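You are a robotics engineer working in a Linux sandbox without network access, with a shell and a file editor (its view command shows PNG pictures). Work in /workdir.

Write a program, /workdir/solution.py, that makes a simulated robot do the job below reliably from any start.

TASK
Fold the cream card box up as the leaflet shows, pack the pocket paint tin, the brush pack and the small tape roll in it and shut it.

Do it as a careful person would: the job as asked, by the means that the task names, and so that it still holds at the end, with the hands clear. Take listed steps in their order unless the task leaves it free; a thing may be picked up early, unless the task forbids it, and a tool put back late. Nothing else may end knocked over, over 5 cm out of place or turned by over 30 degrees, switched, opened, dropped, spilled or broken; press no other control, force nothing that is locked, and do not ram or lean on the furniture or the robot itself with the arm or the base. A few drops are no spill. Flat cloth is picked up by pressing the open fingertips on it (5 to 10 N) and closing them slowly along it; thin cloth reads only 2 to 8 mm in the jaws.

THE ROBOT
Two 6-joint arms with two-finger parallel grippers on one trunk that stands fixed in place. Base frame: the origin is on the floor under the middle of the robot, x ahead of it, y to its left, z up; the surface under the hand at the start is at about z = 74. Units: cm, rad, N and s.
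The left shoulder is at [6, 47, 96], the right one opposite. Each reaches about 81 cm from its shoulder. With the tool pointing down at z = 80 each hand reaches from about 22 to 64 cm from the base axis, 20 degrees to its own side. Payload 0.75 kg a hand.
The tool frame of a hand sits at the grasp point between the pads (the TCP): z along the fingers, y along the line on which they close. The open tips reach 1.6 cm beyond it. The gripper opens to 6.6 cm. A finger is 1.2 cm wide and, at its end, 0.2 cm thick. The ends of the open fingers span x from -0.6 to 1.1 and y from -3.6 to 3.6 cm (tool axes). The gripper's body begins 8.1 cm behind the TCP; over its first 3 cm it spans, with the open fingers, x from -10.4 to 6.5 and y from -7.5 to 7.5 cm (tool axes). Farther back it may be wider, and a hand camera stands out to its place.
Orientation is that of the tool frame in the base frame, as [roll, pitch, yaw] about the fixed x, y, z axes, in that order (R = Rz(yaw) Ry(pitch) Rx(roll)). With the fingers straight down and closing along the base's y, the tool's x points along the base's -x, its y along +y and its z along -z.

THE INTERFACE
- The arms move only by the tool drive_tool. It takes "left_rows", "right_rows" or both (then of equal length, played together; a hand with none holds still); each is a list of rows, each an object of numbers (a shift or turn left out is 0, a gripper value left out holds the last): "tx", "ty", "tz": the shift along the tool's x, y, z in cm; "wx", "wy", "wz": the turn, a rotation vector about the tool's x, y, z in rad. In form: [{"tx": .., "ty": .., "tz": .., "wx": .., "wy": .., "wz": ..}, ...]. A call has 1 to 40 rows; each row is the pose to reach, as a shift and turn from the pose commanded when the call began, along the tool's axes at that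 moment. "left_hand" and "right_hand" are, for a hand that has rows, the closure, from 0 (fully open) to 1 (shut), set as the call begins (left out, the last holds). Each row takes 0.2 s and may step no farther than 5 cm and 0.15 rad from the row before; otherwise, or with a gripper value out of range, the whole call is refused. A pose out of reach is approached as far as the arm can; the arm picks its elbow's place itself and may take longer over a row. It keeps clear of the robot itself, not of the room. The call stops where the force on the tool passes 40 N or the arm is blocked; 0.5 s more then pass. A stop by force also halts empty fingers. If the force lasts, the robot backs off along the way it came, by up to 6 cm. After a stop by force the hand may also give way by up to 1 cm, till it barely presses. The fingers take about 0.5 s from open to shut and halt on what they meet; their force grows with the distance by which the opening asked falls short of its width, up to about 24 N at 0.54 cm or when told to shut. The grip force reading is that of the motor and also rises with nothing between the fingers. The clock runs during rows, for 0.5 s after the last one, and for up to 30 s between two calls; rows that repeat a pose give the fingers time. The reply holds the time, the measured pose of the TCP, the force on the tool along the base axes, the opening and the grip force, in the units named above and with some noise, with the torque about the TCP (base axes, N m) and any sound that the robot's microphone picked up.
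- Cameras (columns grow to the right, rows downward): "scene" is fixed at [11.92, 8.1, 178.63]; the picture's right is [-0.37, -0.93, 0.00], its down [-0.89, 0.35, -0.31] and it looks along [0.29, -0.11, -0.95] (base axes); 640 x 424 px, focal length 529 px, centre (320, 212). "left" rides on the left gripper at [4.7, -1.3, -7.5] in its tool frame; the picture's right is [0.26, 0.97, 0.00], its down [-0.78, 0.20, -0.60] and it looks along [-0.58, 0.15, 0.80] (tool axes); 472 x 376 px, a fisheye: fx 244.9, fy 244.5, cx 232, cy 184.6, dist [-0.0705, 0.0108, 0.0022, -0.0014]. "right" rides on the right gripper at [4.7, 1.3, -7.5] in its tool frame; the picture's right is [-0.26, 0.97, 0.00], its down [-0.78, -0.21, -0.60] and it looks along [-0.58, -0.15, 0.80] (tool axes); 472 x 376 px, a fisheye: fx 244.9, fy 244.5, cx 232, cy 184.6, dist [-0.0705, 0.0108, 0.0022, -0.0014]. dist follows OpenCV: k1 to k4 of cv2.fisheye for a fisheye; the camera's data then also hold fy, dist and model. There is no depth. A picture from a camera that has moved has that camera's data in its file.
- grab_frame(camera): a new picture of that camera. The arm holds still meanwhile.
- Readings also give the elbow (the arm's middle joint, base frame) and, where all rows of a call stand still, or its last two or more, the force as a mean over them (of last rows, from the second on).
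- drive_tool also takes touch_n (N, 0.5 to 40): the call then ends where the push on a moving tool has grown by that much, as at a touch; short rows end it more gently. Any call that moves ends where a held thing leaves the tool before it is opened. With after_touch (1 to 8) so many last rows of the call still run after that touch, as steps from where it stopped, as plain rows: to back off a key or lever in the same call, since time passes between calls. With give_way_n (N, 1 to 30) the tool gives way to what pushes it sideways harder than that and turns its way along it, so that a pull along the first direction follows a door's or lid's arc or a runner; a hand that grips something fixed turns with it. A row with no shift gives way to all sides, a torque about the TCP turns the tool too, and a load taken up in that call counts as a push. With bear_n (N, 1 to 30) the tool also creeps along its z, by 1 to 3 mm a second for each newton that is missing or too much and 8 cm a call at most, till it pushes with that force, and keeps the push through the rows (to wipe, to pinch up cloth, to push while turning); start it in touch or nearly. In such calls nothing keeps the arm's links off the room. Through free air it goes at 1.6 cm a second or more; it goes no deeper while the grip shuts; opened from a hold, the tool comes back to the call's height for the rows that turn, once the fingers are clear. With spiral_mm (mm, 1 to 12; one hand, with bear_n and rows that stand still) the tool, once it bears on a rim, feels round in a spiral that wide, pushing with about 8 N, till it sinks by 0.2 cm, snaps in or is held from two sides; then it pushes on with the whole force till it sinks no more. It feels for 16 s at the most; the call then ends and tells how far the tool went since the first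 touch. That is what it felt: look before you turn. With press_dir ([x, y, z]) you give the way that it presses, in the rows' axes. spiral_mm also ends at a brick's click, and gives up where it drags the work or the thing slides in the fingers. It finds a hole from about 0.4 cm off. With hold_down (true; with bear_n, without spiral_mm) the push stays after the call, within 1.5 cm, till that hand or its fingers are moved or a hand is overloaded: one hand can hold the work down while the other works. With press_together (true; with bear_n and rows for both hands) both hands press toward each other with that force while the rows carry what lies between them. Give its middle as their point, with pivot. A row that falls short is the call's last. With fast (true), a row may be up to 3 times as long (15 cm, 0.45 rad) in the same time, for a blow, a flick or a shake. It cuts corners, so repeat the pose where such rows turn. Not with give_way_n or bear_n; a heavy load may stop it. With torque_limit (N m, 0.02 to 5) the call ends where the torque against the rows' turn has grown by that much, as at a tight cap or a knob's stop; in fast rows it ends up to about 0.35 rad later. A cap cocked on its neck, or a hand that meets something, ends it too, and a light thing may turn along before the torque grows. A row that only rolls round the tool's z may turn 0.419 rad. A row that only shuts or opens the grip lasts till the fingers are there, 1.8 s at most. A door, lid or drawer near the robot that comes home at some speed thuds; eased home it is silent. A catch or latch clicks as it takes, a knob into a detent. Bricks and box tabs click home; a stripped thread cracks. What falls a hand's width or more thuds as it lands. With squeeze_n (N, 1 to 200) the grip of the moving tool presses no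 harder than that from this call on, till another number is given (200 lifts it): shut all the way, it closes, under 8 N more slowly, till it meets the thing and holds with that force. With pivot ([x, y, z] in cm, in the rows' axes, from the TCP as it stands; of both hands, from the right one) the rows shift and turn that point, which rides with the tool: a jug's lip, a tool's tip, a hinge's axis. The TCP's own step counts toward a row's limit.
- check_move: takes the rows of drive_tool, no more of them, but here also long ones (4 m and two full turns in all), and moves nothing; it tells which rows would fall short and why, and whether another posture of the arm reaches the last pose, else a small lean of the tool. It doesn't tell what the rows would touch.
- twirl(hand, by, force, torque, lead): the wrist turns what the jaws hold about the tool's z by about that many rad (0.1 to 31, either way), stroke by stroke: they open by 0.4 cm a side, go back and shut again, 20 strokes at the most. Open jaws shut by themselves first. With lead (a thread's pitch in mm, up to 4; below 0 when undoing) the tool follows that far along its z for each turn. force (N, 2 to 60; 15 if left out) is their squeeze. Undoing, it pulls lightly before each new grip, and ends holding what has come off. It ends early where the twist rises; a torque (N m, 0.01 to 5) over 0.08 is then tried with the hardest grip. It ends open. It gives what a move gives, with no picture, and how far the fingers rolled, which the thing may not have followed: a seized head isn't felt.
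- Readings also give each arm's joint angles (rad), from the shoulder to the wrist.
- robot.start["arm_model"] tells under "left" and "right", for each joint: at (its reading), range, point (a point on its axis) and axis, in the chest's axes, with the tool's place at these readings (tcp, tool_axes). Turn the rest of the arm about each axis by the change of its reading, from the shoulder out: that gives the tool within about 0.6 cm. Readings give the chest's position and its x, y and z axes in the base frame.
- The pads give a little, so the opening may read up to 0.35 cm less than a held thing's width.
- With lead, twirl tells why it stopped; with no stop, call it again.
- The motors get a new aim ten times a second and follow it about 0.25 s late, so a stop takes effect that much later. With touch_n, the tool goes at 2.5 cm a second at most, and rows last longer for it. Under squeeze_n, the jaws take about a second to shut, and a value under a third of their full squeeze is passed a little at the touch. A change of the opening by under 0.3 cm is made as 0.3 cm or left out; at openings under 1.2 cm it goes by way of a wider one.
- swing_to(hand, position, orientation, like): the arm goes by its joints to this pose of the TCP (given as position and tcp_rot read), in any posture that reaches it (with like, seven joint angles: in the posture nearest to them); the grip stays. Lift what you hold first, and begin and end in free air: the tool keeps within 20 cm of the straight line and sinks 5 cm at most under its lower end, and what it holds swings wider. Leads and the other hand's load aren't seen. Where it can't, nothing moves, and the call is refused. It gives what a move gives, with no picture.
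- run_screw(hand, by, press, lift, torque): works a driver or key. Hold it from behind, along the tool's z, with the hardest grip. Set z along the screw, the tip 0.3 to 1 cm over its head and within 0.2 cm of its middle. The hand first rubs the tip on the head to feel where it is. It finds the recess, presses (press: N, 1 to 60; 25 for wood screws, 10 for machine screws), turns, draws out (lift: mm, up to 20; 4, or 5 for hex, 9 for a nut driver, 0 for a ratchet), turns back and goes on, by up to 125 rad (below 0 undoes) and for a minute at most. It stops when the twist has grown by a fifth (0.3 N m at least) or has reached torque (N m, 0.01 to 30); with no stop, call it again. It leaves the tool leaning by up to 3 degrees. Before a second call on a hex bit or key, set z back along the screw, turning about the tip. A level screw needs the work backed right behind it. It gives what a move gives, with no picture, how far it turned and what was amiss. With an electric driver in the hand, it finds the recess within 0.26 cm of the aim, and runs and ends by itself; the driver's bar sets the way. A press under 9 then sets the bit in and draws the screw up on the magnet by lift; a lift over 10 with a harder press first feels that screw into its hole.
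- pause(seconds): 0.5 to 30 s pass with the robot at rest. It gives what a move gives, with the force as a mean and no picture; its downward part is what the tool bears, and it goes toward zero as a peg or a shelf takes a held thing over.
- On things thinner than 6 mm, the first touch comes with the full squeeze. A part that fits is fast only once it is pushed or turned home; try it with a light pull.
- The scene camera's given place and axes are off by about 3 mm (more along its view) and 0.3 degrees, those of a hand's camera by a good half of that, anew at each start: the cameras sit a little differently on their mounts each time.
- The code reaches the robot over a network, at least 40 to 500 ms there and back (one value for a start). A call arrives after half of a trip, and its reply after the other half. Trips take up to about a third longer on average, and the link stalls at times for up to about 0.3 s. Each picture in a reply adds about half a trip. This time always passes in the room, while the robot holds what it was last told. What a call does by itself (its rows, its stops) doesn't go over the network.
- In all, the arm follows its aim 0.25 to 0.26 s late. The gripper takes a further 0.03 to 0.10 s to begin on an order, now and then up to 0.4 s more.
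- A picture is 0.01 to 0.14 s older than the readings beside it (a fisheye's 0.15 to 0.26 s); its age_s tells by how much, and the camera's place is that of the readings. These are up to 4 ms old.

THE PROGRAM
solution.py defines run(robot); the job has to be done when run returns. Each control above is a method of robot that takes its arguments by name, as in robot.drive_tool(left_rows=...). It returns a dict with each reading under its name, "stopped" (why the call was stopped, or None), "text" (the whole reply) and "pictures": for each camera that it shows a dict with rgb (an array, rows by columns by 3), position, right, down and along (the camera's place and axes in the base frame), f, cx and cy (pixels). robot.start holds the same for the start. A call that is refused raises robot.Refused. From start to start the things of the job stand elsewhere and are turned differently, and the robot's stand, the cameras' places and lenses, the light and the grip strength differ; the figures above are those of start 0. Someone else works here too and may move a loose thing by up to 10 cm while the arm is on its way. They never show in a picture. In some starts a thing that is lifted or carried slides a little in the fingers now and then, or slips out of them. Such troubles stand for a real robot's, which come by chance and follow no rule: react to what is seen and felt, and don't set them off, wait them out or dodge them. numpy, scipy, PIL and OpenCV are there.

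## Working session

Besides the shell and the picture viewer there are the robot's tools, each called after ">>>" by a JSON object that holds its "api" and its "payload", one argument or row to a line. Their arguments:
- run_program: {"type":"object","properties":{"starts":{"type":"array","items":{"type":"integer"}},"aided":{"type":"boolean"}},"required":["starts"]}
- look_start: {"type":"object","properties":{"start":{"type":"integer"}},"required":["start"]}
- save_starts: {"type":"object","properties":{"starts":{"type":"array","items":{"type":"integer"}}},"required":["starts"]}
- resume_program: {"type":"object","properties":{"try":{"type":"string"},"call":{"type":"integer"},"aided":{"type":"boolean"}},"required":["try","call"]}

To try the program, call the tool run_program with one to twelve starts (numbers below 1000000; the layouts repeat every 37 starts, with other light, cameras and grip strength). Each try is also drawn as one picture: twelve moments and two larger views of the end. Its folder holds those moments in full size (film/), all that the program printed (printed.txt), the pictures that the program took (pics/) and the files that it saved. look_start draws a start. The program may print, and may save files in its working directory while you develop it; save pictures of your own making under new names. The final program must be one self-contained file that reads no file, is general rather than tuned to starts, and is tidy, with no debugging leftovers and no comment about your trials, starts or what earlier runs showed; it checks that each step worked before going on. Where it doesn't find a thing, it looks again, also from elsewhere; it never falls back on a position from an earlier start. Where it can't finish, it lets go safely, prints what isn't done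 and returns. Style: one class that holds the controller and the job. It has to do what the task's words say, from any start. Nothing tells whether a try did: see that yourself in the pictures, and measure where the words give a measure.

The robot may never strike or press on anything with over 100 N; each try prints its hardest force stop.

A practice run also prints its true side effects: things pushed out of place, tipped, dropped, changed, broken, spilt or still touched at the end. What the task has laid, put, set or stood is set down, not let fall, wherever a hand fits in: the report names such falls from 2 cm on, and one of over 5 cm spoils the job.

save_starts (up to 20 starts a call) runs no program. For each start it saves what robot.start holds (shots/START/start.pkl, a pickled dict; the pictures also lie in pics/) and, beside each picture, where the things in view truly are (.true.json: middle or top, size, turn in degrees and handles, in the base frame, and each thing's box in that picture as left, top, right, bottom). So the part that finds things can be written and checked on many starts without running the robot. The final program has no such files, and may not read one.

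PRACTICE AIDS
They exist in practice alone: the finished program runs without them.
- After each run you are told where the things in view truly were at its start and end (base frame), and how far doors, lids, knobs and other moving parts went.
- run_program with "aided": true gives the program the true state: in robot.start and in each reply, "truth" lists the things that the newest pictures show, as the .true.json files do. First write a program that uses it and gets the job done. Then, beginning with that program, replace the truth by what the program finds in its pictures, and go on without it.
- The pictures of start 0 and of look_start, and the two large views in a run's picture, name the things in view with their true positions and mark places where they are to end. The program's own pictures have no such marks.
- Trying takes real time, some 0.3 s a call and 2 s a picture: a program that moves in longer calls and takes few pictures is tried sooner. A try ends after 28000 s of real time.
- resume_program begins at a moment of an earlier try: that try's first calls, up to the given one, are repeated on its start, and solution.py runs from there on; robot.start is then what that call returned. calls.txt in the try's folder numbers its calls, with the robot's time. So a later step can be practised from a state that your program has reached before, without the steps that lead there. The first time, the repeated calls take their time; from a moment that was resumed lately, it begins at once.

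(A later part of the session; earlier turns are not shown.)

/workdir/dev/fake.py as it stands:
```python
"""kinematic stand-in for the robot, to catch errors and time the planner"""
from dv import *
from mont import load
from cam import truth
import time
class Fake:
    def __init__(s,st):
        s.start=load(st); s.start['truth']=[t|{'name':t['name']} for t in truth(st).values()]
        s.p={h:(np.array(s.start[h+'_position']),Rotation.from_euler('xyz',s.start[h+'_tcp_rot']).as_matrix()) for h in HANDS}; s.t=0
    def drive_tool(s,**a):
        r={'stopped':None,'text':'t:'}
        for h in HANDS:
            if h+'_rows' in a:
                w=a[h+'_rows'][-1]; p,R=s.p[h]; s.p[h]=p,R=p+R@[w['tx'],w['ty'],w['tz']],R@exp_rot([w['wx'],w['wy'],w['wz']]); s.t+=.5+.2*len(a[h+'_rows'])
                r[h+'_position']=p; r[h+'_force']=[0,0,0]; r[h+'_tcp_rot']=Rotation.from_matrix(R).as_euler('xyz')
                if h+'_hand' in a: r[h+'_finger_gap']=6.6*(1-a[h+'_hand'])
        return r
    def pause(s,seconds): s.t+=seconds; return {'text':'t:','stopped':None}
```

```bash
cd /workdir/dev; cat p5.py
```

```text
    # ---- folding
    def hinge(self, name, along):
        """A point on a flat-lying panel's hinge, and the panel's outward direction, in the base frame."""
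        _, (u, v), out, _ = PANELS[name]
        return self.at(*(vec(u, along, .15) if out[0] else vec(along, v, .15))), self.B @ out

    @staticmethod
    def pad(p, R, out, gap, finger=1):
        """The pose that puts the end of the outer (1) or inner (-1) finger at p."""
        return p - R[:, 1] * np.sign(R[:, 1] @ out) * finger * gap / 2, R

    def pad_now(self, h, out, finger=1):
        p, R = self.tip(h)
        return p + R[:, 1] * np.sign(R[:, 1] @ out) * finger * self.gap(h) / 2

    @staticmethod
    def arc(pivot, out, radius, deg, off=0.):
        return pivot + (radius * cosd(deg) + off * sind(deg)) * out + (radius * sind(deg) - off * cosd(deg)) * W

    def pry(self, h, name, along, width, R, force=14):
        """Press a fingertip against the flat panel's edge, so that it drags the edge up along its arc."""
        pivot, out = self.hinge(name, along)
        edge = pivot + out * width; edge[2] = self.table
        self.go(h, *self.pad(edge + out * .8 + W * 1.5, R, out, 6.6), step=1.5, ease=2)
        self.go(h, *self.pad(edge + out * .7 + W * (.5 * abs(R[2, 0]) + .1), R, out, 6.6), step=.4, push=-5 * W)
        edge[2] = self.pad_now(h, out)[2]
        self.go(h, *self.pad(edge + out * .1, R, out, 6.6), step=.3, push=-4 * W - 5 * out)
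        self.shift(h, 0, push=-force * out - 3 * W, rows=5)
        pivot = self.pad_now(h, out) - out * width
        self.goal[h] = self.tip(h)[0], R
        for marks, push in (((4, 10, 16, 21), force), ((27, 33), force - 3), ((40, 48), force - 7)):
            self.move(h, [self.pad(self.arc(pivot, out, width, a), R, out, 6.6) for a in marks], step=.3, push=-push * out)
            self.wait(2.5)
            if (self.goal[h][0] - self.tip(h)[0]) @ out > 1.8: break
        self.goal[h], self.push[h] = (self.tip(h)[0], R), np.zeros(3)
        self.move(h, [self.pad(pivot + out * a + W * z, R, out, 6.6) for a, z in ((width, 3), (width + 1, 3))], step=.8)

    def pry_options(self, name, width, alongs, sweep, hands=HANDS, aside=4.):
        """The ways to pry a panel up at one place on its edge and then, nearer the hand's own side, lead the pad through sweep."""
        work = {h: [] for h in hands}
        for h, along, sideways, flip in itertools.product(hands, alongs, (0, 10, 20, 30, 38, -10, -20, -30), (1, -1)):
            pivot, out = self.hinge(name, along)
            side = np.cross(W, out); side *= np.sign(side @ self.toward(h, pivot))
            R = lean(out, 7) @ lean(side, sideways) @ upright(out * flip)
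            then = np.clip(along + aside * np.sign(side @ (self.hinge(name, along + 1)[0] - pivot)), min(alongs), max(alongs))
            poses = [(*self.pad(pivot + out * a + W * z, R, out, 6.6), 6.6) for a, z in ((width + .8, 0), (width * .6, width * .7), (-.5, 3))]
            poses += [(*self.pad(self.hinge(name, then)[0] + out * a + W * z, R, out, 3.3), 3.3) for a, z in [(width + .8, .4)] + sweep]
            work[h].append((abs(sideways - 10) * .7 + abs(along - np.mean(alongs)) * .5, poses, (along, then, R, sideways)))
        return work

    def scoop(self, h, pivot, out, width, R):
        """Get behind a panel that has been pried up, and carry its edge along on the pad."""
        self.move(h, [self.pad(pivot + out * (width + 1) + W * z, R, out, 3.3) for z in (6, .7)], step=1.5, grip=3.3)
        self.move(h, [self.pad(self.arc(pivot, out, width, a) - out * .2 - W * z, R, out, 3.3) for a, z in ((20, 1.1), (35, 1.4), (50, 1.5), (65, 1.5))], step=.6, push=-2 * out)

    def start_fold(self, name, width, alongs, sweep, holds, **options):
        """Hold the card, and get the other hand's finger behind a panel; gives both hands, the hinge and the finger's attitude."""
        h, (along, then, R, *info), other, hold = self.team(self.pry_options(name, width, alongs, sweep, **options), 6.6, lambda tag: holds(tag[0]))
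        self.note(name, along, then, info)
        self.park(h); self.hold(other, *hold)
        self.shift(other, 0, push=-20 * W + 6 * self.hinge(name, along)[1])
        for force in (14, 14, 17, 17, 0):
            pivot, out = self.hinge(name, along)
            self.travel(h, *self.pad(pivot + out * (width + 2) + 7 * W, R, out, 6.6), grip=6.6, height=7, squeeze_n=200)
            self.look(h, name)
            if self.angle[name] + sum(self.angle[n] for n in ('rim', 'front') if name == 'inner') > 12: break
            if not force: raise InterruptedError(f'the {name} panel stays flat')
            self.pry(h, name, along, width, R, force)
        pivot, out = self.hinge(name, then)
        self.scoop(h, pivot, out, width, R)
        return h, other, pivot, out, R

    def fold(self, name, width, to, alongs, holds, force=3):
        """Raise a flat panel and bend it far enough over for it to stay standing."""
        r = width - 1.1
        h, other, pivot, out, R = self.start_fold(name, width, alongs, [(0, r), (r * cosd(to), r * sind(to))], holds)
        def reach(r, a, off=0): return self.pad(self.arc(pivot, out, r, a, off), R, out, 3.3)
        self.move(h, [reach(r, a, .2) for a in np.linspace(85, min(to, 144), 5)], step=.8, push=-3 * W * (to > 120))
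        for _ in range(8):
            self.wait(2)
            d = self.pad_now(h, out) - pivot; bent = np.degrees(np.arctan2(d[2], d @ out)) % 360 + 4
            self.note('bent', round(bent))
            if bent > to - 2: break
            self.move(h, [reach(r, min(bent + 12, to + 4), .2)], step=.4, rows=2, push=-force * W * (to > 120))
        self.wait(2)
        self.move(h, [reach(r + .2, a, .4) for a in np.linspace(to - 20, to * .6 - 28, 4)], step=1.5)
        self.park(h); self.let_go(other)

    def wall_point(self, u, front, roll, r):
        """A point on the inner wall's outer face when the front wall stands at front and the inner wall is rolled over by roll."""
        M, t = self.placed('inner', dict(self.angle, front=front, rim=roll * .15, inner=roll * .85))
        return self.at(*(M @ vec(u, -13.76 - r, -.1) + t))

    def raise_front(self):
        """Stand the front wall up and break the crease of the inner wall."""
        sweep = [(0, 1.5), (-4, 5.5), (-8.5, 6)]
        h, other, _, out, R = self.start_fold('inner', 4.64, (-2, 0, 2), sweep, self.base_spots, hands=('right',), aside=0)
        u = (self.B.T @ (self.goal[h][0] - self.O))[0]
        def lead(*marks, **options): self.move(h, [self.pad(self.wall_point(u, *a), R, out, 3.3) for a in marks], **options)
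        lead((15, 62, 3.2), (30, 60, 3), (45, 60, 2.8), (60, 60, 2.6), (75, 65, 2.6), (90, 70, 2.6), (90, 90, 2.6), (90, 115, 2.8), step=.8)
        self.wait(4)
        lead((88, 70, 3), (60, 60, 3), (40, 55, 3), step=1.5)
        self.shift(h, 3 * W + out * 2)
        self.park(h); self.let_go(other)

    @staticmethod
    def base_spots(_): return [(c, 0, v) for c, v in ((0, 3.5), (1, 1.5), (2, 5.5), (2, -.5))]

    def roll_in(self, h='right', other='left'):
        """Comb the inner wall down with the open jaws, pinch the double wall, and press its ridge till the tabs click."""
        out = -self.B[:, 1]
        def pinch(u, R): return self.at(u, -7.75, 1.3), R
        work = {h: [(c * .5 + abs(u), [(self.at(u, -15, 7), lean(out, 10) @ R, 4.4), (self.at(u, -6.5, 5), lean(out, 10) @ R, 4.4), (*pinch(u, R), 1.5)], (u, R))
                    for u in (0, -1.5) for c, R in self.squared(out, (0, 8, 16, 24))]}
        _, (u, R), _, hold = self.team(work, 4.4, self.base_spots)
        presses = [(abs(way) * .05 + abs(deg - 38) * .3 + abs(abs(w) - 6), [(self.at(w, -7.65, 5.3), S), (self.at(w, -7.65, 5.3) - 5 * S[:, 2], S)], (w, S))
                   for w in (-7, -6, -5, 5, 6, 7) for deg in (28, 35, 42) for way in range(-60, 91, 15) for flip in (1, -1)
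                   for S in [lean(turn(W, way) @ -out, deg) @ upright(self.B[:, 0] * flip)]]
        w, S = self.best(other, presses, 0, avoid=self.balls(h, *pinch(u, R), 1.5), panels=['near', 'far']); self.note('ridge', u, w, np.round(self.B.T @ S[:, 2], 2), np.round(self.B.T @ R[:, 2], 2))
        self.park(h); self.hold(other, *hold)
        def lead(p, gap, tilt): return self.pad(p, lean(out, tilt) @ R, out, gap, -1)
        self.travel(h, *lead(self.at(u, -16, 10), 4.4, 10), grip=6.6, squeeze_n=200)
        self.look(h, 'front')
        front, roll = self.angle['front'], self.angle['rim'] + self.angle['inner']
        marks = [(f, max(roll, r), 2.8) for f, r in ((front, 0), (front + 15, 50), (80, 62), (88, 75))] + [(89, max(roll + 8, 92), 3.2)]
        self.move(h, [lead(self.wall_point(u, *marks[0]) + out * 1.5 + W * .7, 4.4, 10)], grip=4.4, step=1.5)
        self.move(h, [lead(self.wall_point(u, *m), 4.4, 10) for m in marks], step=.8)
        for roll, tilt in ((108, 10), (122, 10), (134, 8), (145, 6), (156, 3), (168, 0)):
            if roll < marks[-1][1]: continue
            p = self.wall_point(u, 90, roll, 3.3); gap = max((self.at(u, -8.45) - p) @ out / cosd(tilt), 1.5)
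            self.move(h, [lead(p, gap, tilt)], grip=gap, rows=4, step=.5, push=-3 * W)
        self.go(h, *pinch(u, R), step=.4)
        self.grip(h, 0, rows=6, squeeze_n=12); self.grip(h, 0, squeeze_n=3)
        self.note('pinch', self.gap(h))
        if not .5 < self.gap(h) < 1.6: raise InterruptedError('the double wall is not in the fingers')
        self.let_go(other)
        p, _ = self.tip(h); ridge = self.at(w, (self.B.T @ (p - self.O))[1] + .08, 5.3)
        self.travel(other, ridge + 3 * W, S, grip=0); self.go(other, ridge + .9 * W, step=.6)
        self.heard = ''
        for force, squeeze in ((8, 0), (16, 0), (21, 0), (21, 8), (24, 2), (27, 12), (27, 2)):
            if squeeze: self.grip(h, 0, rows=6, squeeze_n=squeeze)
            self.go(other, ridge, push=-force * W, rows=5); self.wait(1)
            if 'click' in self.heard or self.tip(other)[0][2] < ridge[2] - 1: break
        self.grip(h, 1.3, rows=6)
        self.go(other, ridge - .15 * W, push=-20 * W, rows=5); self.wait(2)
        self.grip(h, 3, squeeze_n=200)
        self.go(other, ridge + 3 * W, step=.6); self.shift(h, 7 * W)

    def wait(self, seconds): self.call('pause', seconds=seconds)

    def fold_side(self, name, to):
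        s = PANELS[name][2][0]
        self.fold(name, 4.95, to, (-5.5, -3, 0, 3, 5.5), lambda v: [(c, -s * u, v) for c, u in ((0, 3), (1, 5), (0, 1), (1, -1))], 8)

    def right_side(self, name):
        """Push a side upright again; the crease's friction keeps it there."""
        s = PANELS[name][2][0]
        def touch(a, v, R):
            M, t = self.placed(name, dict(self.angle, **{name: a}))
            return self.at(*(M @ vec(s * 13.6, v, -.7) + t)) + 1.4 * R[:, 2], R
        first = self.angle[name] - 18
        work = {h: [(c, [touch(a, v, R) for a in (first, 95)], (v, R)) for v in (-4, 0, 4) for c, R in self.attitudes(h, self.at(s * 9, v), (0, 12, 24, 32))] for h in HANDS}
        h, (v, R), other, hold = self.team(work, 0, self.any_spots)
        self.park(h); self.hold(other, *hold, force=15)
        self.travel(h, *touch(first, v, R), grip=0)
        self.move(h, [touch(95, v, R)], step=.4, push=-2 * s * self.B[:, 0])
        self.wait(2)
        self.move(h, [touch(70, v, R)], step=.5)
        self.park(h); self.let_go(other)

    def any_spots(self, _):
        return [(0, u, v) for u in (-4, 0, 4) for v in (-4, 0, 4)] + [(14, 0, 10.5), (25, 0, 16)] + [(14, 0, -10.5), (25, 0, -16)] * bool(self.angle['front'] < 5)

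    def straddle_ear(self, name, a, tilt, flip, clear=0.):
        """The pose in which one open finger touches the ear's outer face, turned by a, and the other the side's inner face."""
        side, (_, v), out, _ = PANELS[name]
        angles = dict(self.angle, **{side: 83, name: a})
        (M, t), (N, n) = self.placed(name, angles), self.placed(side, angles)
        inward, along = self.B @ N[:, 2] * vec(1, 1, 0), -self.B @ out
        p, roll = self.at(*(M @ vec(PANELS[side][2][0] * 11, v + out[1] * 3.8, -.8) + t)), 0
        p[2] = self.table + np.interp(a, (60, 120), (3, 1.3))
        def under_edge(X, R, t):
            local = ((X - self.O) @ self.B - t) @ R
            return local[np.abs(local[:, 0]) < max(13.6, np.abs(local[:, 0]).min() + .1)]
        for _ in range(7):
            y = along * cosd(roll) + inward * sind(roll)
            R = lean(np.cross(W, y) * -np.sign(np.cross(W, along)[0]), tilt) @ upright(unit(y) * flip)
            pusher, prop = (under_edge(p + y * d + (RIDGES * [1, k * flip, 1]) @ R.T, *plane) for d, k, plane in ((0, -1, (M, t)), (6.6, 1, (N, n))))
            middle = under_edge(p[None], M, t)[0]
            move = self.B @ M @ vec(0, v + out[1] * 3.8 - middle[1], -clear - pusher[:, 2].max()) * vec(1, 1, 0)
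            p = p + move
            roll = np.clip(roll + 9.5 * (.3 + clear + np.interp(a, (80, 130), (0, 1)) - prop[:, 2].min() - move @ inward), -70, 70)
        return p + y * 3.3, R

    def fold_ear(self, name, to):
        """The side would tip and wedge the ear against the card below it, so one finger props it while the other leads the ear round."""
        first = self.angle[name]
        def sweep(tag, angles): return [self.straddle_ear(name, a, *tag) for a in angles]
        options = [(tilt * .6, poses, (tilt, flip)) for tilt in (0, 10, 18, 25, 32) for flip in (1, -1) for poses in [sweep((tilt, flip), np.linspace(first, to, 5))]]
        h, tag, other, hold = self.team(dict.fromkeys(HANDS, options), 6.6, self.any_spots)
        self.note(name, tag)
        self.park(h); self.hold(other, *hold, force=15)
        p, R = self.straddle_ear(name, first, *tag, .9)
        self.travel(h, p - 4 * R[:, 2], R, grip=6.6, squeeze_n=200)
        self.go(h, p, step=1., ease=1)
        self.move(h, sweep(tag, np.linspace(first, to, 16)), step=.8)
        self.wait(4)
        self.move(h, sweep(tag, np.linspace(to - 20, to * .62 - 30, 5)), step=1.5)
        self.park(h); self.let_go(other)

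    def fold_wing(self, name, to):
        s = PANELS[name][2][0]
        self.fold(name, 4.13, to, (20, 22.3, 24.5), lambda v: [(abs(w - v) * 2 + c, -s * u, w) for w in (15, 17.5, 20, 22, 24) for c, u in ((0, 3), (0, 5), (1, 0))])

    def fold_flap(self, name, to):
        self.fold('flap', 4.18, to, (-4, 0, 4), lambda u: [(c + abs(w - u) * .5, w, v) for c, v in ((0, 23), (2, 21), (5, 19)) for w in (-5, -2.5, 0, 2.5, 5)])

    def lid_point(self, back, lid, r, inside=0.):
        M, t = self.placed('lid', dict(self.angle, back=back, lid=lid))
        return self.at(*(M @ vec(0, 13.06 + r, inside) + t))

    def best(self, h, options, gap, **room):
        cost, _, tag = self.ranked(h, options, gap, **room)[0]
        self.note('best', h, round(cost))
        return tag

    def squared(self, out, sideways=(0, 10, 20, 30)):
        """(cost, R) of the ways the jaws may close along out."""
        side = np.cross(W, out)
        return [(abs(deg), lean(side, deg) @ upright(out * flip)) for flip in (1, -1) for deg in sorted({*sideways, *(-d for d in sideways)})]

    def flap_point(self, back, lid, flap, r, inside=0.):
        M, t = self.placed('flap', dict(self.angle, back=back, lid=lid, flap=flap))
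        return self.at(*(M @ vec(0, 28.4 + r, inside) + t))

    def lift_lid(self, h, to=52):
        out, flap = self.B[:, 1], self.angle['flap']
        def held(back, R):
            lid, bend = min(back / 4, 9), flap + 6 - back * .35
            return self.flap_point(back, lid, bend, 2.2, .15), lean(out, 90 - back - lid - bend) @ R
        R = self.best(h, [(c, [held(0, R), held(to, R)], R) for c, R in self.squared(out, (0,))], 3)
        p, S = held(0, R)
        self.travel(h, p - 4 * S[:, 2], S, grip=3)
        self.go(h, p, step=1.5, ease=2)
        self.grip(h, 0, rows=8, squeeze_n=9)
        self.move(h, [held(a, R) for a in np.linspace(0, to, 7)[1:]], step=1.2, push=2 * W)
        self.wait(4)
        self.move(h, [held(a, R) for a in (38, 24)], step=1.5)
        self.grip(h, 4, squeeze_n=200)
        self.shift(h, -6 * self.goal[h][1][:, 2])

    def raise_lid(self, h='left', other='right'):
        out = self.B[:, 1]
        def behind(back, lid, r):
            slope = max(back + lid, 78)
            return self.lid_point(back, lid, 15.3) - (out * cosd(slope) + W * sind(slope)) * (15.3 - r) + out * .2
        rest = self.at(0, -6.9, 4.75)
        S = self.best(other, [(c, [(rest, lean(out, -40) @ R)], lean(out, -40) @ R) for c, R in self.squared(out)], 0)
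        self.travel(other, rest + 2 * W, S, grip=0)
        self.go(other, rest + .5 * W, step=.6); self.go(other, rest, step=.3, push=-14 * W)
        self.lift_lid(h); self.look(h)
        R = self.best(h, [(c, [(p, lean(out, 42) @ R) for p in (self.at(0, 30, 1.5), behind(88, 12, 12), self.at(0, 4, 5))], lean(out, 42) @ R) for c, R in self.squared(out)], 0)
        self.travel(h, self.at(0, 33, 3), R, grip=0)
        def lead(*marks, **options): self.move(h, [(p + W * max(0, self.table + .6 - p[2]), R) for p in (behind(*m) for m in marks)], **options)
        self.go(h, self.at(0, 31, .8))
        for m in ((10, 0, 12), (24, 0, 11), (36, 7, 11), (50, 10, 11), (64, 12, 11.5), (78, 12, 12.3), (88, 12, 8), (90, 20, 5), (90, 35, 4)): lead(m, step=1.2)
        lead((90, 45, 4), (90, 55, 4), step=.4, push=-3 * out - 3 * W)
        self.let_go(other); self.shift(other, -5 * out + W)
        lead((90, 68, 4), step=.3, push=-2 * out - 4 * W)

    def tuck(self, h='right', other='left'):
        out = self.B[:, 1]
        def straddle(lid, flap, R, gap=None):
            a, b = self.lid_point(88, lid, 12.6), self.flap_point(88, lid, flap, 2.4)
            d = a - b
            return (a + b) / 2, lean(out, -np.degrees(np.arctan2(d[2], d @ out))) @ R, np.linalg.norm(d)
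        R = self.best(h, [(c, [straddle(a, 108, R) for a in (60, 80)], R) for c, R in self.squared(out, (0,))], 4)
        self.look(h)
        lid = self.angle['lid'] + self.angle['back'] - 88
        p, S, g = straddle(lid, 60, R)
        self.travel(h, p - 4 * S[:, 2], S, grip=5, height=16)
        self.go(h, p, step=1, ease=2)
        self.view('scene')
        for a, f in ((max(lid, 66), 80), (max(lid, 68), 108), (73, 108), (77, 108), (81, 108)):
            p, S, g = straddle(a, f, R)
            self.go(h, p, S, grip=g, rows=5, step=.4)
        self.view(h)
        for a, deg, g in ((82, 12, g), (84, 0, 6), (88, 0, 6), (93, 0, 6)):
            S = lean(out, -deg) @ R
            self.move(h, [self.pad(self.lid_point(89, a, 12.6), S, out, g)], grip=g, rows=4, step=.4, push=-(a - 80) * W)
        self.wait(2)
        self.shift(other, 5 * W + 5 * out)
        self.shift(h, 1.5 * W, step=.3); self.shift(h, 8 * W); self.wait(5)
```

```bash
cd /workdir/dev; cat p6.py; cat dv.py; cat t20.py vz.py ed.py
```

```text
    # ---- the job
    def look(self, h, *names): self.view(h)

    def survey(self, *names):
        for h in sorted(HANDS, key=lambda h: self.goal[h][0][2], reverse=True): self.park(h)
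        self.wait(.5)
        return [self.view(n) for n in ('scene', *HANDS)]

    def back_off(self, why):
        """Set down what is held, and draw both hands back along their fingers."""
        self.note('BACK OFF', why)
        load, self.load = self.load, None
        for h in HANDS[::-1]:
            try:
                if load and h == 'right' and self.gap(h) > 1: self.go(h, vec(*self.goal[h][0][:2], self.table + 1), step=.5, touch_n=12)
            except InterruptedError: pass
            try:
                if self.goal[h][0][2] > self.table + 25: continue
                self.shift(h, .3 * W, grip=self.gap(h) + 1.2, rows=4, squeeze_n=200)
                self.shift(h, -3 * self.goal[h][1][:, 2] + 4 * W, step=1.)
            except InterruptedError: pass

    def step(self, what, act, check=None):
        self.note('==', what)
        try: act()
        except InterruptedError as why: self.back_off(why)
        (check or self.survey)()

    def attempt(self, what, done, act, tries=4, check=None):
        """Act and look until a step is done."""
        for _ in range(tries):
            if done(): return
            self.place_box(*self.place, 2.2)
            self.step(what, act, check)
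        if not done(): raise RuntimeError(what)

    def crease(self, name, fold, over, least):
        """Bend a panel over by more each time, until it stays at the least angle."""
        def act():
            nonlocal over
            if self.angle[name] > .6 * least: over = min(over + (least + 4 - self.angle[name]), 176)
            fold(name, over)
        self.attempt(f'folding the {name} panel', lambda: self.angle[name] > least, act, check=lambda: self.survey(name))

    def get_bearings(self):
        self.near, self.far, self.right = self.O[0] - 12, self.O[0] + 14, self.O[1] - 29
        views = [self.look_down(x, self.O[1] - dy, 18) for x, dy in ((40, 30), (24, 24))] + self.survey()
        for _ in range(2): self.measure_table(views)
        for view in views[::-1]:
            poses = {n: self.spot(view, n) for n in SIZES}
            self.items.update({n: p for n, p in poses.items() if p is not None})
        for name in SIZES:
            if name not in self.items: self.find(name)
        self.out, self.home, self.low = max(self.near + 16.8, 40.3), max(self.near + 7.5, 36), max(self.near + 10, 38)

    def fold_walls(self):
        y = self.make_room((self.low, self.out, self.home))
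        self.survey()
        for side, x in (('far', self.low), ('near', self.out)):
            self.place_box(x, y)
            self.crease(side, self.fold_side, 157, 88)

    def fold_ears(self):
        y = self.O[1]; self.home = max(self.near + 7.5, 36)
        self.place_box(self.home, y)
        for name in HINGES:
            if name.endswith(' ear'): self.crease(name, self.fold_ear, *((148, 66) if 'front' in name else (167, 88.5)))
        self.place_box(self.low, y)

    def fold_front(self):
        def locked(): return self.angle['front'] > 82 and self.angle['rim'] + self.angle['inner'] > 168
        def act():
            if self.angle['front'] < 35: return self.raise_front()
            for side in ('near', 'far'):
                if self.angle[side] < 84 and righted.count(side) < 2:
                    righted.append(side)
                    return self.right_side(side)
            self.roll_in()
        righted = []
        self.attempt('folding the front wall', locked, act, 10, lambda: self.survey('near', 'far', 'front'))

    def pack_all(self):
        for name in SIZES: self.find(name)
        clear = [y + 11.8 for name, pose in self.items.items() for x, y in footprint(name, pose) if abs(x - self.low) < 13]
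        self.place_box(self.low, min(max(self.right + 10.5, -7, *clear), self.O[1]))
        for name in SIZES: self.pack(name)

    def fold_lid(self):
        y = max(self.right + 9.5, -7)
        self.place_box(max(self.near + 15.6, 39.5), y)
        for name in ('near wing', 'far wing'): self.crease(name, self.fold_wing, 160, 89)
        self.place_box(self.low, y)
        self.crease('flap', self.fold_flap, 114, 52)

    def shut_lid(self):
        def act(): self.raise_lid(); self.tuck()
        self.attempt('shutting the lid', lambda: self.angle['back'] > 83 and self.angle['back'] + self.angle['lid'] > 175, act, 4, lambda: self.survey('back'))
"""development wrapper: truth, log, resume"""
import os,pickle,json,glob
from job import *
import job
np.set_printoptions(precision=2,suppress=True,linewidth=220)
NAMES={'left side':'near','right side':'far','front wall':'front','wall top':'rim','inner wall':'inner','back wall':'back','lid':'lid','lid flap':'flap',
 'left front ear':'near front ear','left back ear':'near back ear','right front ear':'far front ear','right back ear':'far back ear','left lid wing':'near wing','right lid wing':'far wing'}
SH={'near':'N','far':'F','front':'fr','rim':'rim','inner':'in','back':'bk','lid':'lid','flap':'flap','near front ear':'nf','near back ear':'nb','far front ear':'ff','far back ear':'fb','near wing':'nw','far wing':'fw'}
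TN={'paint tin':'pocket paint tin','brush pack':'brush pack','tape roll':'small tape roll'}
ALL='begin get_bearings fold_walls fold_ears fold_front pack_all fold_lid shut_lid'
class Dev(Packer):
    digits=None
    def __init__(s,robot,resume=None):
        s.f=open('log.txt','w'); os.makedirs('st',exist_ok=True); s.quiet=False
        if resume:
            for run,call in resume:
                d='/workdir/runs/'+run
                if abs(pickle.load(open(f'{d}/st/{call}.pkl','rb'))['last']['t']-robot.start['t'])<3: break
            else: raise SystemExit('no state')
            resume=run,call; print(resume)
            s.__dict__.update(pickle.load(open(f'{d}/st/{resume[1]}.pkl','rb'))); s.robot=robot; s.last.update(robot.start)
            for k,v in dict(items={},packed=[],load=None,heard='',astray=set(),norm={}).items(): s.__dict__.setdefault(k,v)
        else:
            s.n=0; s.true={}; s.shown={}; super().__init__(robot)
        s.tag=''; s.take()
    def note(s,*a): print('   ',*[x for x in a],file=s.f,flush=True)
    def take(s):
        for t in s.last.get('truth',[]):
            n=t['name'].replace('cream card box ',''); s.true[NAMES.get(n,n)]=t
    def box(s):
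        b=s.true['cream card box']; s.x[PLACE]=*b['centre'][:2],np.radians(b['yaw'])
        for i,n in enumerate(HINGES):
            if n in s.true: s.x[FOLDS.start+i]=np.radians(s.true[n]['now'])
    def state(s,full=False):
        if full: s.shown={}
        now={SH[n]:round(t['now'],s.digits) for n,t in s.true.items() if n in SH}
        b=s.true.get('cream card box')
        if b: now['B']=f"{b['centre'][0]},{b['centre'][1]},{b['centre'][2]-74.1:.1f}/{b['yaw']:.0f}/{b['tilt']}"
        out=' '.join(f'{k}={v}' for k,v in now.items() if s.shown.get(k,0)!=v); s.shown=now; return out
    def save(s):
        pickle.dump({k:v for k,v in s.__dict__.items() if k not in('robot','f','last')}|{'last':{k:v for k,v in s.last.items() if k!='pictures'}},open(f'st/{s.n}.pkl','wb'))
    def call(s,name,**a):
        r=super().call(name,**a); s.n+=1; s.take()
        m=f'#{s.n} {s.tag}'; s.tag=''
        for h in HANDS:
            if h+'_rows' in a:
                p,R=s.tip(h); B=s.B; O=s.O; f=lambda x:','.join('%.1f'%y for y in x)
                m+=f" {h[0]} {f(B.T@(p-O))} e{f(B.T@(p-s.goal[h][0]))} F{','.join('%.0f'%y for y in B.T@r[h+'_force'])} g{s.gap(h):.1f}"
        if name=='grab_frame':
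            c=r['pictures'][a['camera']]; m+=' pic '+a['camera']
            cv2.imwrite(f"p{s.n:03d}{a['camera'][0]}.png",c['rgb'][:,:,::-1] if a['camera']=='scene' else c['rgb'][::-1,::-1,::-1])
        extra=[l[:130] for l in r['text'].split('\n') if not l.startswith(('t:','stops so','left_','right_','chest','left joints','right joints','taken'))]
        st=s.state()
        if not s.quiet or st or extra: print(m,'|',st,*extra,file=s.f,flush=True)
        s.save(); return r
    def move(s,*a,**k):
        r=super().move(*a,**k); s.save(); return r
    def pic(s,cam): return s.call('grab_frame',camera=cam)['pictures'][cam]
    def wait(s,t): s.tag='wait'; s.call('pause',seconds=t)
    def look(s,h,*n):
        s.wait(.5); s.view(h); O=s.O; s.box()
        if np.linalg.norm(O-s.O)>2.5: raise InterruptedError('the box has moved')
    def survey(s,*n):
        s.tag='SURVEY'; v=super().survey(*n); s.box(); s.note('STATE',s.state(True)); return v
    def spot(s,v,name):
        p=super().spot(v,name); t=s.true.get(TN[name])
        if p is not None and t: s.note('spot',name,v['name'],np.round(p,1),'err',np.round(p[:2]-t['centre'][:2],1),round((p[2]-t['yaw']+90)%180-90) if name[0]!='t' else '', 'tilt',t['tilt']) if np.hypot(*(p[:2]-t['centre'][:2]))>.3 or t['tilt']>2 else 0
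        return p
    def go_on(s,steps):
        try:
            for n in steps.split(): s.note('#####',n,s.n); s.save(); getattr(s,n)()
            print('DONE')
        except RuntimeError as e: print('FAILED',e); s.note('FAILED',e)
        print(s.state(True))
    def view(s,name,picture=None):
        v=super().view(name,picture)
        if picture is None: pickle.dump(({k:x for k,x in v.items() if k not in('shade','warmth')},s.x,s.P,s.true),open(f'v{s.n:03d}{name[0]}.pkl','wb'))
        return v
    def begin(s):
        s.box(); s.quiet=True; s.park('left'); s.park('right'); s.view('scene'); s.doubt(PLACE,(.04,.04,.005))
        for h in HANDS: s.calibrate(h); s.note(np.degrees(s.x[JOINTS[h]]),s.x[SEAT[h]][:3],s.bias[h]*1e3)
        s.quiet=False; s.wait(.5)
from fake import *
import os,sys
os.chdir('/tmp')
class R0: pass
def state(run,call):
    st=pickle.load(open(f'/workdir/runs/{run}/st/{call}.pkl','rb')); c=Dev.__new__(Dev); c.__dict__.update(st); c.note=lambda *a:print('    ',*a); return c
if __name__=='__main__':
  for run,call in (('046_start13',222),('046_start10',340),('046_start3',418),('046_start5',512)):
    c=state(run,call); c.box(); print(run,c.O,c.last['t'])
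    if run.endswith('13'):
      for name in ('near front ear','far back ear'):
        for tilt in (0,25):
          for a in (-38,0,45,90,130,167):
            p,R=c.straddle_ear(name,a,tilt,1); print(name,tilt,a,c.B.T@(p-R[:,1]*3.3-c.O),c.B.T@(p+R[:,1]*3.3-c.O),c.B.T@R[:,2])
    for name in HINGES:
        if name.endswith(' ear'):
            t=time.time(); to=148 if 'front' in name else 167
            options = [(tilt * .6, [c.straddle_ear(name,a,tilt,flip) for a in np.linspace(-38,to,5)], (tilt, flip)) for tilt in (0, 10, 18, 25, 32) for flip in (1, -1)]
            r=c.team(dict.fromkeys(HANDS, options), 6.6, c.any_spots); print(name,r[1],round(time.time()-t,1))
from job import *
def overlay(c,v,k=1,angles=None):
    im=cv2.resize(np.ascontiguousarray(v['rgb'][:,:,::-1]),None,fx=k,fy=k,interpolation=cv2.INTER_CUBIC)
    panel,pt,px,n,clear=c.outline(v,angles)
    if len(px):
        s=c.contrast(v,px,n,clear,1).max(1)
        for p,cl,x in zip(px,clear,s):
            cv2.circle(im,tuple(np.round((p+.5)*k-.5).astype(int)),1,((0,200,0) if x>.12 else (0,0,255)) if cl else ((255,128,0) if x>.07 else (255,0,255)),-1)
    return im if v['name']=='scene' else im[::-1,::-1].copy()
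def sheet(ims,n,path='/workdir/dev/a.png'):
    H=max(i.shape[0] for i in ims); Wd=max(i.shape[1] for i in ims)
    ims=[cv2.copyMakeBorder(i,0,H-i.shape[0],0,Wd-i.shape[1],0) for i in ims]
    while len(ims)%n: ims.append(ims[0]*0)
    cv2.imwrite(path,np.vstack([np.hstack(ims[i:i+n]) for i in range(0,len(ims),n)]))
def sub(f,*pairs):
    s=open(f).read()
    for a,b in zip(pairs[::2],pairs[1::2]):
        assert s.count(a)==1,(f,a,s.count(a)); s=s.replace(a,b)
    open(f,'w').write(s)
def between(f,a,b,new):
    s=open(f).read(); i=s.index(a); j=s.index(b,i+1) if b else len(s); open(f,'w').write(s[:i]+new+s[j:])
```

```bash
cd /workdir/dev; cat lq; cat ls_; W=190 ./lq 048_start13 1093 1160 | cut -c1-190 | head -80
```

```text
#!/bin/bash
# condensed log: notes and lines where something changed. usage: lq [run] [from] [to]
d=$(ls -d /workdir/runs/${1:-[0-9]}* | tail -1); [ -d /workdir/runs/$1 -a -n "$1" ] && d=/workdir/runs/$1; echo $d
sed 's/np.float64//g; s/\.0\b//g' $d/log.txt | awk -v a=${2:-0} -v b=${3:-99999} '/^#[0-9]/{n=substr($1,2)+0} n>=a&&n<=b' | grep -v '| *$' | grep -v '| B=[^ ]*$' | grep -v '^ *trim\|^ *see .*[0-9] $' | cut -c1-${W:-170}
#!/bin/bash
# steps only
for d in /workdir/runs/${1}*; do echo $d; sed 's/np.float64//g; s/\.0\b//g' $d/log.txt | awk '/^#[0-9]/{n=substr($1,2)+0} /==|STATE|BACK OFF|FAILED|gauge|#####/{ if($1=="STATE"){s="";for(i=2;i<=NF;i++){split($i,a,"=");if(v[a[1]]!=a[2])s=s" "$i;v[a[1]]=a[2]}; printf " ->%s", s} else if($1=="=="){$1=""; printf "\n%d%s", n, $0} else if($1=="#####") printf " [%s]", $2; else {$1=$1; printf " {%s}", substr($0,1,70)} }'; echo; done | sed 's/folding the //; s/ panel//; s/moving the box into reach/move/'
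/workdir/runs/048_start13
    STATE N=90 fr=89 nf=90 nb=93 rim=92 F=91 in=87 ff=90 fb=96 flap=64 nw=103 fw=96 B=37.6,-7.5,0/4/0
    ##### shut_lid 1093
    == shutting the lid
    best right 0
#1096  r 0.1,-6.9,4.9 e0.1,-0,0.2 F-3,-3,21 g0 | fr=90 rim=93
    best left 0
#1097  l 0.1,30.8,6.3 e0.1,0.2,0.4 F-5,4,3 g3 | rim=94
#1099  l 0.3,29.2,2.5 e0.3,0.1,0.3 F-2,2,3 g0.2 | flap=70 B=37.7,-7.4,0/4/0
#1100  l 0.3,17.8,19.7 e0.3,0,0.2 F-8,14,-4 g0.2 | lid=12 flap=52 B=37.7,-7.4,0.1/4/0
#1101 wait | lid=11 B=37.8,-7.4,0.1/4/0
#1102  l 0.3,25.9,12.4 e0.3,0,0.4 F9,-9,-3 g0.2 | lid=2 flap=62 B=37.7,-7.4,0.1/4/0
#1103  l -0,26,12.1 e-0,0.1,0.1 F-2,4,0 g4 | lid=-1 B=37.7,-7.4,0/4/0
    best left 0
#1107  l -0.1,33.4,3.1 e-0.1,0.4,0.1 F-5,3,4 g0 | in=86
#1111  l 0.4,23.3,9.3 e0.4,0.6,0.2 F-2,2,-5 g0 | bk=35 lid=4
#1112  l 0.7,19,13 e0.7,0.6,0.1 F-1,2,-6 g0 | bk=48 lid=8 B=37.7,-7.4,0.1/4/0
#1113  l 0.3,14.1,15.8 e0.3,0.5,0.1 F-6,7,-0 g0 | bk=63 lid=10
#1114  l 0.5,9.9,17.3 e0.5,0.4,0 F-7,8,-1 g0 | bk=78
#1115  l 0.5,7.6,13.1 e0.5,0.3,0.1 F-4,8,3 g0 | bk=88 lid=9 B=37.8,-7.4,0/4/0
#1116  l 0.6,7.1,10.2 e0.6,0.4,0.4 F-1,3,4 g0 | bk=91 lid=11 B=37.8,-7.4,0.1/4/0
#1117  l 0.8,6.8,8.5 e0.8,0.6,0.1 F-4,10,5 g0 | nb=95 lid=21
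#1118  l 0.8,5.6,7.8 e0.8,0.5,0.3 F-1,7,7 g0 | nb=96 lid=43 B=37.8,-7.5,0/4/0
#1119  r 0.1,-7,6 e0.2,-0,0.3 F-1,-0,-5 g0 | fr=89 rim=93 lid=44 B=37.6,-7.6,0/4/0
#1120  r 0,-11.9,7.2 e0.1,0.1,0.4 F8,3,-6 g0 | lid=45
#1121  l 0.5,5.1,6.9 e0.5,0.4,0.2 F-2,6,8 g0 | lid=59
    best right 0
#1122 wait | lid=61
#1124  r -0.1,-4.9,15.3 e-0.1,0.1,0.2 F0,-1,2 g5 | in=87 lid=63
#1127  r 0.1,-4.8,10.6 e0.1,0.1,0.3 F8,5,-1 g4.2 | bk=90 nb=93 lid=67 flap=69
#1128  r 0.2,-4.8,10 e0.2,-0.2,0.4 F8,2,-1 g3.4 | bk=86 nb=90 fb=92 lid=75 flap=82 B=37.7,-7.5,0/5/0
#1129  r 0.3,-5,8.8 e0.3,-0,0.3 F2,1,4 g3.3 | nb=89 fb=91 lid=80 flap=72 B=37.6,-7,0/5/0
#1130  r 0.2,-5.1,7.9 e0.2,0.1,0.4 F1,0,4 g3.3 | bk=87 lid=83 flap=66 B=37.6,-6.7,0/5/0
#1131  r 0.3,-5.2,7.1 e0.3,0.1,0.5 F2,-0,7 g3.3 | rim=92 lid=86 flap=54 B=37.6,-6.4,0/5/0
#1132  pic right | fr=90 flap=53
#1133  r -0.1,-5.8,6.8 e-0.1,0,-0 F-7,-7,1 g3.3 | fr=89 lid=85 flap=56
#1134  r -0.3,-7.2,6.6 e-0.3,0,-0.1 F-7,-6,3 g6 | bk=90 nb=90 lid=84 flap=53 B=37.6,-6.5,0/5/0
#1135  r -0.3,-7.3,5.7 e-0.3,0,-0.2 F-3,-1,9 g6 | lid=88 flap=14 B=37.6,-6.6,0/5/0
#1136  r -0.3,-7.1,4.6 e-0.3,0.3,-0.1 F3,5,14 g6 | bk=88 nb=89 fb=90 lid=95 flap=-61
#1137 wait | flap=-67
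#1139  r -0.1,-7.2,6.6 e-0.1,0.2,0.3 F-0,1,-4 g6 | bk=87 lid=87 flap=-20 B=37.5,-6.9,0/5/0
#1140  r -0.1,-7.1,14.6 e-0.1,0.3,0.3 F-1,-1,-5 g6 | bk=83 lid=64 flap=-19 B=37.5,-7,0/4/0
#1141 wait | lid=63
#1142 SURVEY r -9.1,-24,17.4 e0.2,0.4,0.4 F7,5,-1 g6 | bk=51 nb=88 lid=57 flap=-14
    STATE N=90 fr=89 bk=51 nf=90 nb=88 rim=92 F=91 in=87 ff=90 fb=90 lid=57 flap=-14 nw=103 fw=96 B=37.5,-7,0/4/0
    == shutting the lid
    best right 0
#1151  r 0.3,-7.1,4.9 e0.3,-0.2,0.2 F0,1,18 g0 | fr=90
    best left 732
    travel left 295
#1152  l -1.7,56.8,3.7 e-1.7,22.3,4.4 F6,1,5 g3 | rim=93 B=37.5,-7.1,0/4/0 stopped in row 20 (left hand): the force on the tool passed its limit at 40 N (the readings are from after the stop
    BACK OFF stopped in row 20 (left hand): the force on the tool passed its limit at 40 N (the readings are from after the stop); the commanded pose is now the measured one
#1153  r 0.5,-7,5.6 e0.2,0.1,0.3 F0,1,-5 g1.2 | fr=89 rim=92 B=37.6,-7.3,0/4/0
    gauge right [ 0.02  0.12 -0.23  0.29 -0.28 -0.4 ]
```

```bash
cd /workdir/dev; tail -32 ../runs/040*/log.txt | cut -c1-170; cat ../solution.py
```

```text
#401  l 0.1,23.1,9.3 e0.1,0.3,0.2 F-1,1,-5 g0.0 | bk=35.5 lid=4.0 flap=66.6 B=38.3,-9.6,0.1/0/0
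#402  l 0.1,18.8,13.0 e0.1,0.4,0.1 F-0,1,-6 g0.0 | bk=48.5 lid=8.2
#403  l 0.0,13.9,15.4 e0.0,0.4,-0.2 F-6,7,0 g0.0 | fr=90.5 bk=62.9 lid=10.0
#404  l 0.2,9.8,17.1 e0.2,0.3,-0.1 F-7,8,-0 g0.0 | bk=78.1 in=87.7 lid=9.8
#405  l 0.2,7.7,12.9 e0.2,0.4,-0.1 F-5,8,2 g0.0 | fr=90.4 bk=87.4 lid=9.1 B=38.4,-9.6,0.1/0/0
#406  l 0.5,7.2,10.1 e0.5,0.4,0.3 F-1,4,4 g0.0 | fr=90.5 bk=90.6 lid=11.9
#407  l 0.4,6.8,8.3 e0.4,0.7,-0.1 F-6,11,5 g0.0 | bk=90.8 nb=97.0 lid=22.8
#408  l 0.5,5.7,7.4 e0.5,0.5,-0.1 F-3,8,6 g0.0 | bk=90.9 nb=99.6 lid=47.7 B=38.4,-9.6,0.0/0/0
#409  r 0.1,-7.0,6.1 e0.2,-0.1,0.4 F-1,-0,-5 g0.0 | fr=89.4 nb=99.5 rim=91.4 lid=48.8 B=38.0,-10.0,0.0/1/0
#410  r 0.1,-11.8,7.2 e0.2,0.1,0.4 F7,4,-4 g0.0 | nb=99.4 lid=48.2 B=38.0,-10.1,0.0/1/0
#411  l -0.1,4.8,6.7 e-0.1,0.1,0.0 F-3,7,7 g0.0 | bk=90.8 nb=98.3 fb=101.0 lid=61.0 B=37.9,-10.2,0.0/1/0
    best right 0
#412  r -0.3,-4.9,15.3 e-0.3,0.1,0.2 F-1,0,3 g5.0 | bk=90.7 nb=95.3 in=87.8 lid=63.8
#413  r -0.0,-4.9,11.5 e-0.0,0.1,0.3 F1,3,4 g5.0 | bk=90.6 nb=93.9 lid=64.8
#414  pic scene | lid=65.0
#415  r -0.0,-4.8,10.8 e-0.0,0.1,0.4 F8,8,-2 g4.2 | nb=92.5 lid=66.1 flap=68.3
#416  r 0.1,-4.8,10.1 e0.1,-0.2,0.5 F8,2,-1 g3.3 | bk=88.8 nb=91.1 lid=72.0 flap=99.4 B=38.1,-10.1,0.0/1/0
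#417  r 0.1,-4.9,8.8 e0.1,0.0,0.3 F2,-0,4 g3.3 | bk=87.0 nb=91.0 lid=77.9 flap=95.1 B=38.0,-9.9,0.0/1/0
#418  r 0.1,-5.2,7.8 e0.1,-0.0,0.3 F3,2,3 g3.3 | bk=86.8 lid=79.1 flap=92.4 B=38.0,-9.8,0.0/1/0
#419  r -0.0,-5.3,7.0 e-0.0,-0.0,0.4 F1,1,3 g3.3 | bk=87.0 lid=80.7 flap=92.7 B=38.0,-9.7,0.0/1/0
#420  pic right | nf=89.6
#421  r -0.1,-5.8,6.9 e-0.1,-0.0,0.1 F-7,-5,2 g3.3 | bk=87.6 lid=83.5 B=38.0,-9.9,0.0/1/0
#422  r -0.2,-7.3,6.7 e-0.1,-0.1,-0.1 F-7,-7,2 g6.0 | bk=89.0 nb=90.9 lid=84.4 flap=93.5 B=38.0,-10.6,0.0/1/0
#423  r -0.4,-7.7,5.3 e-0.4,-0.3,-0.6 F1,1,5 g6.0 | bk=90.5 lid=89.5 flap=90.8 B=37.7,-10.8,0.0/0/0
#424  r -0.5,-7.7,4.7 e-0.5,-0.3,-0.1 F-0,0,17 g6.0 | bk=88.9 nb=90.2 lid=93.6 flap=86.4 B=37.6,-10.9,0.0/0/0
#425 wait | bk=88.5 nb=89.6 lid=94.1 flap=85.9
#426  l 0.8,10.6,11.8 e0.2,0.3,0.2 F6,-9,-4 g0.0 | bk=88.3 nb=89.5 lid=94.2 flap=85.8
#427  r -0.0,-7.3,6.5 e0.0,0.1,0.3 F-1,-1,-5 g6.0 | bk=87.4 nb=90.1 lid=91.4 flap=88.0 B=37.6,-11.0,0.1/0/0
#428  r -0.0,-7.4,14.6 e0.0,-0.0,0.3 F-0,-1,-5 g6.0 | 
#429 wait | 
#430 wait | 
#431  pic scene | 
import sys; sys.path.insert(0,'/workdir/dev')
from dv import *
def run(robot):
    c=Dev(robot,[('047_start13',525),('046_start10',340),('046_start3',418),('046_start5',512)]); c.digits=0
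    c.go_on('pack_all fold_lid shut_lid' if c.n==525 else 'fold_ears fold_front pack_all fold_lid shut_lid')
```

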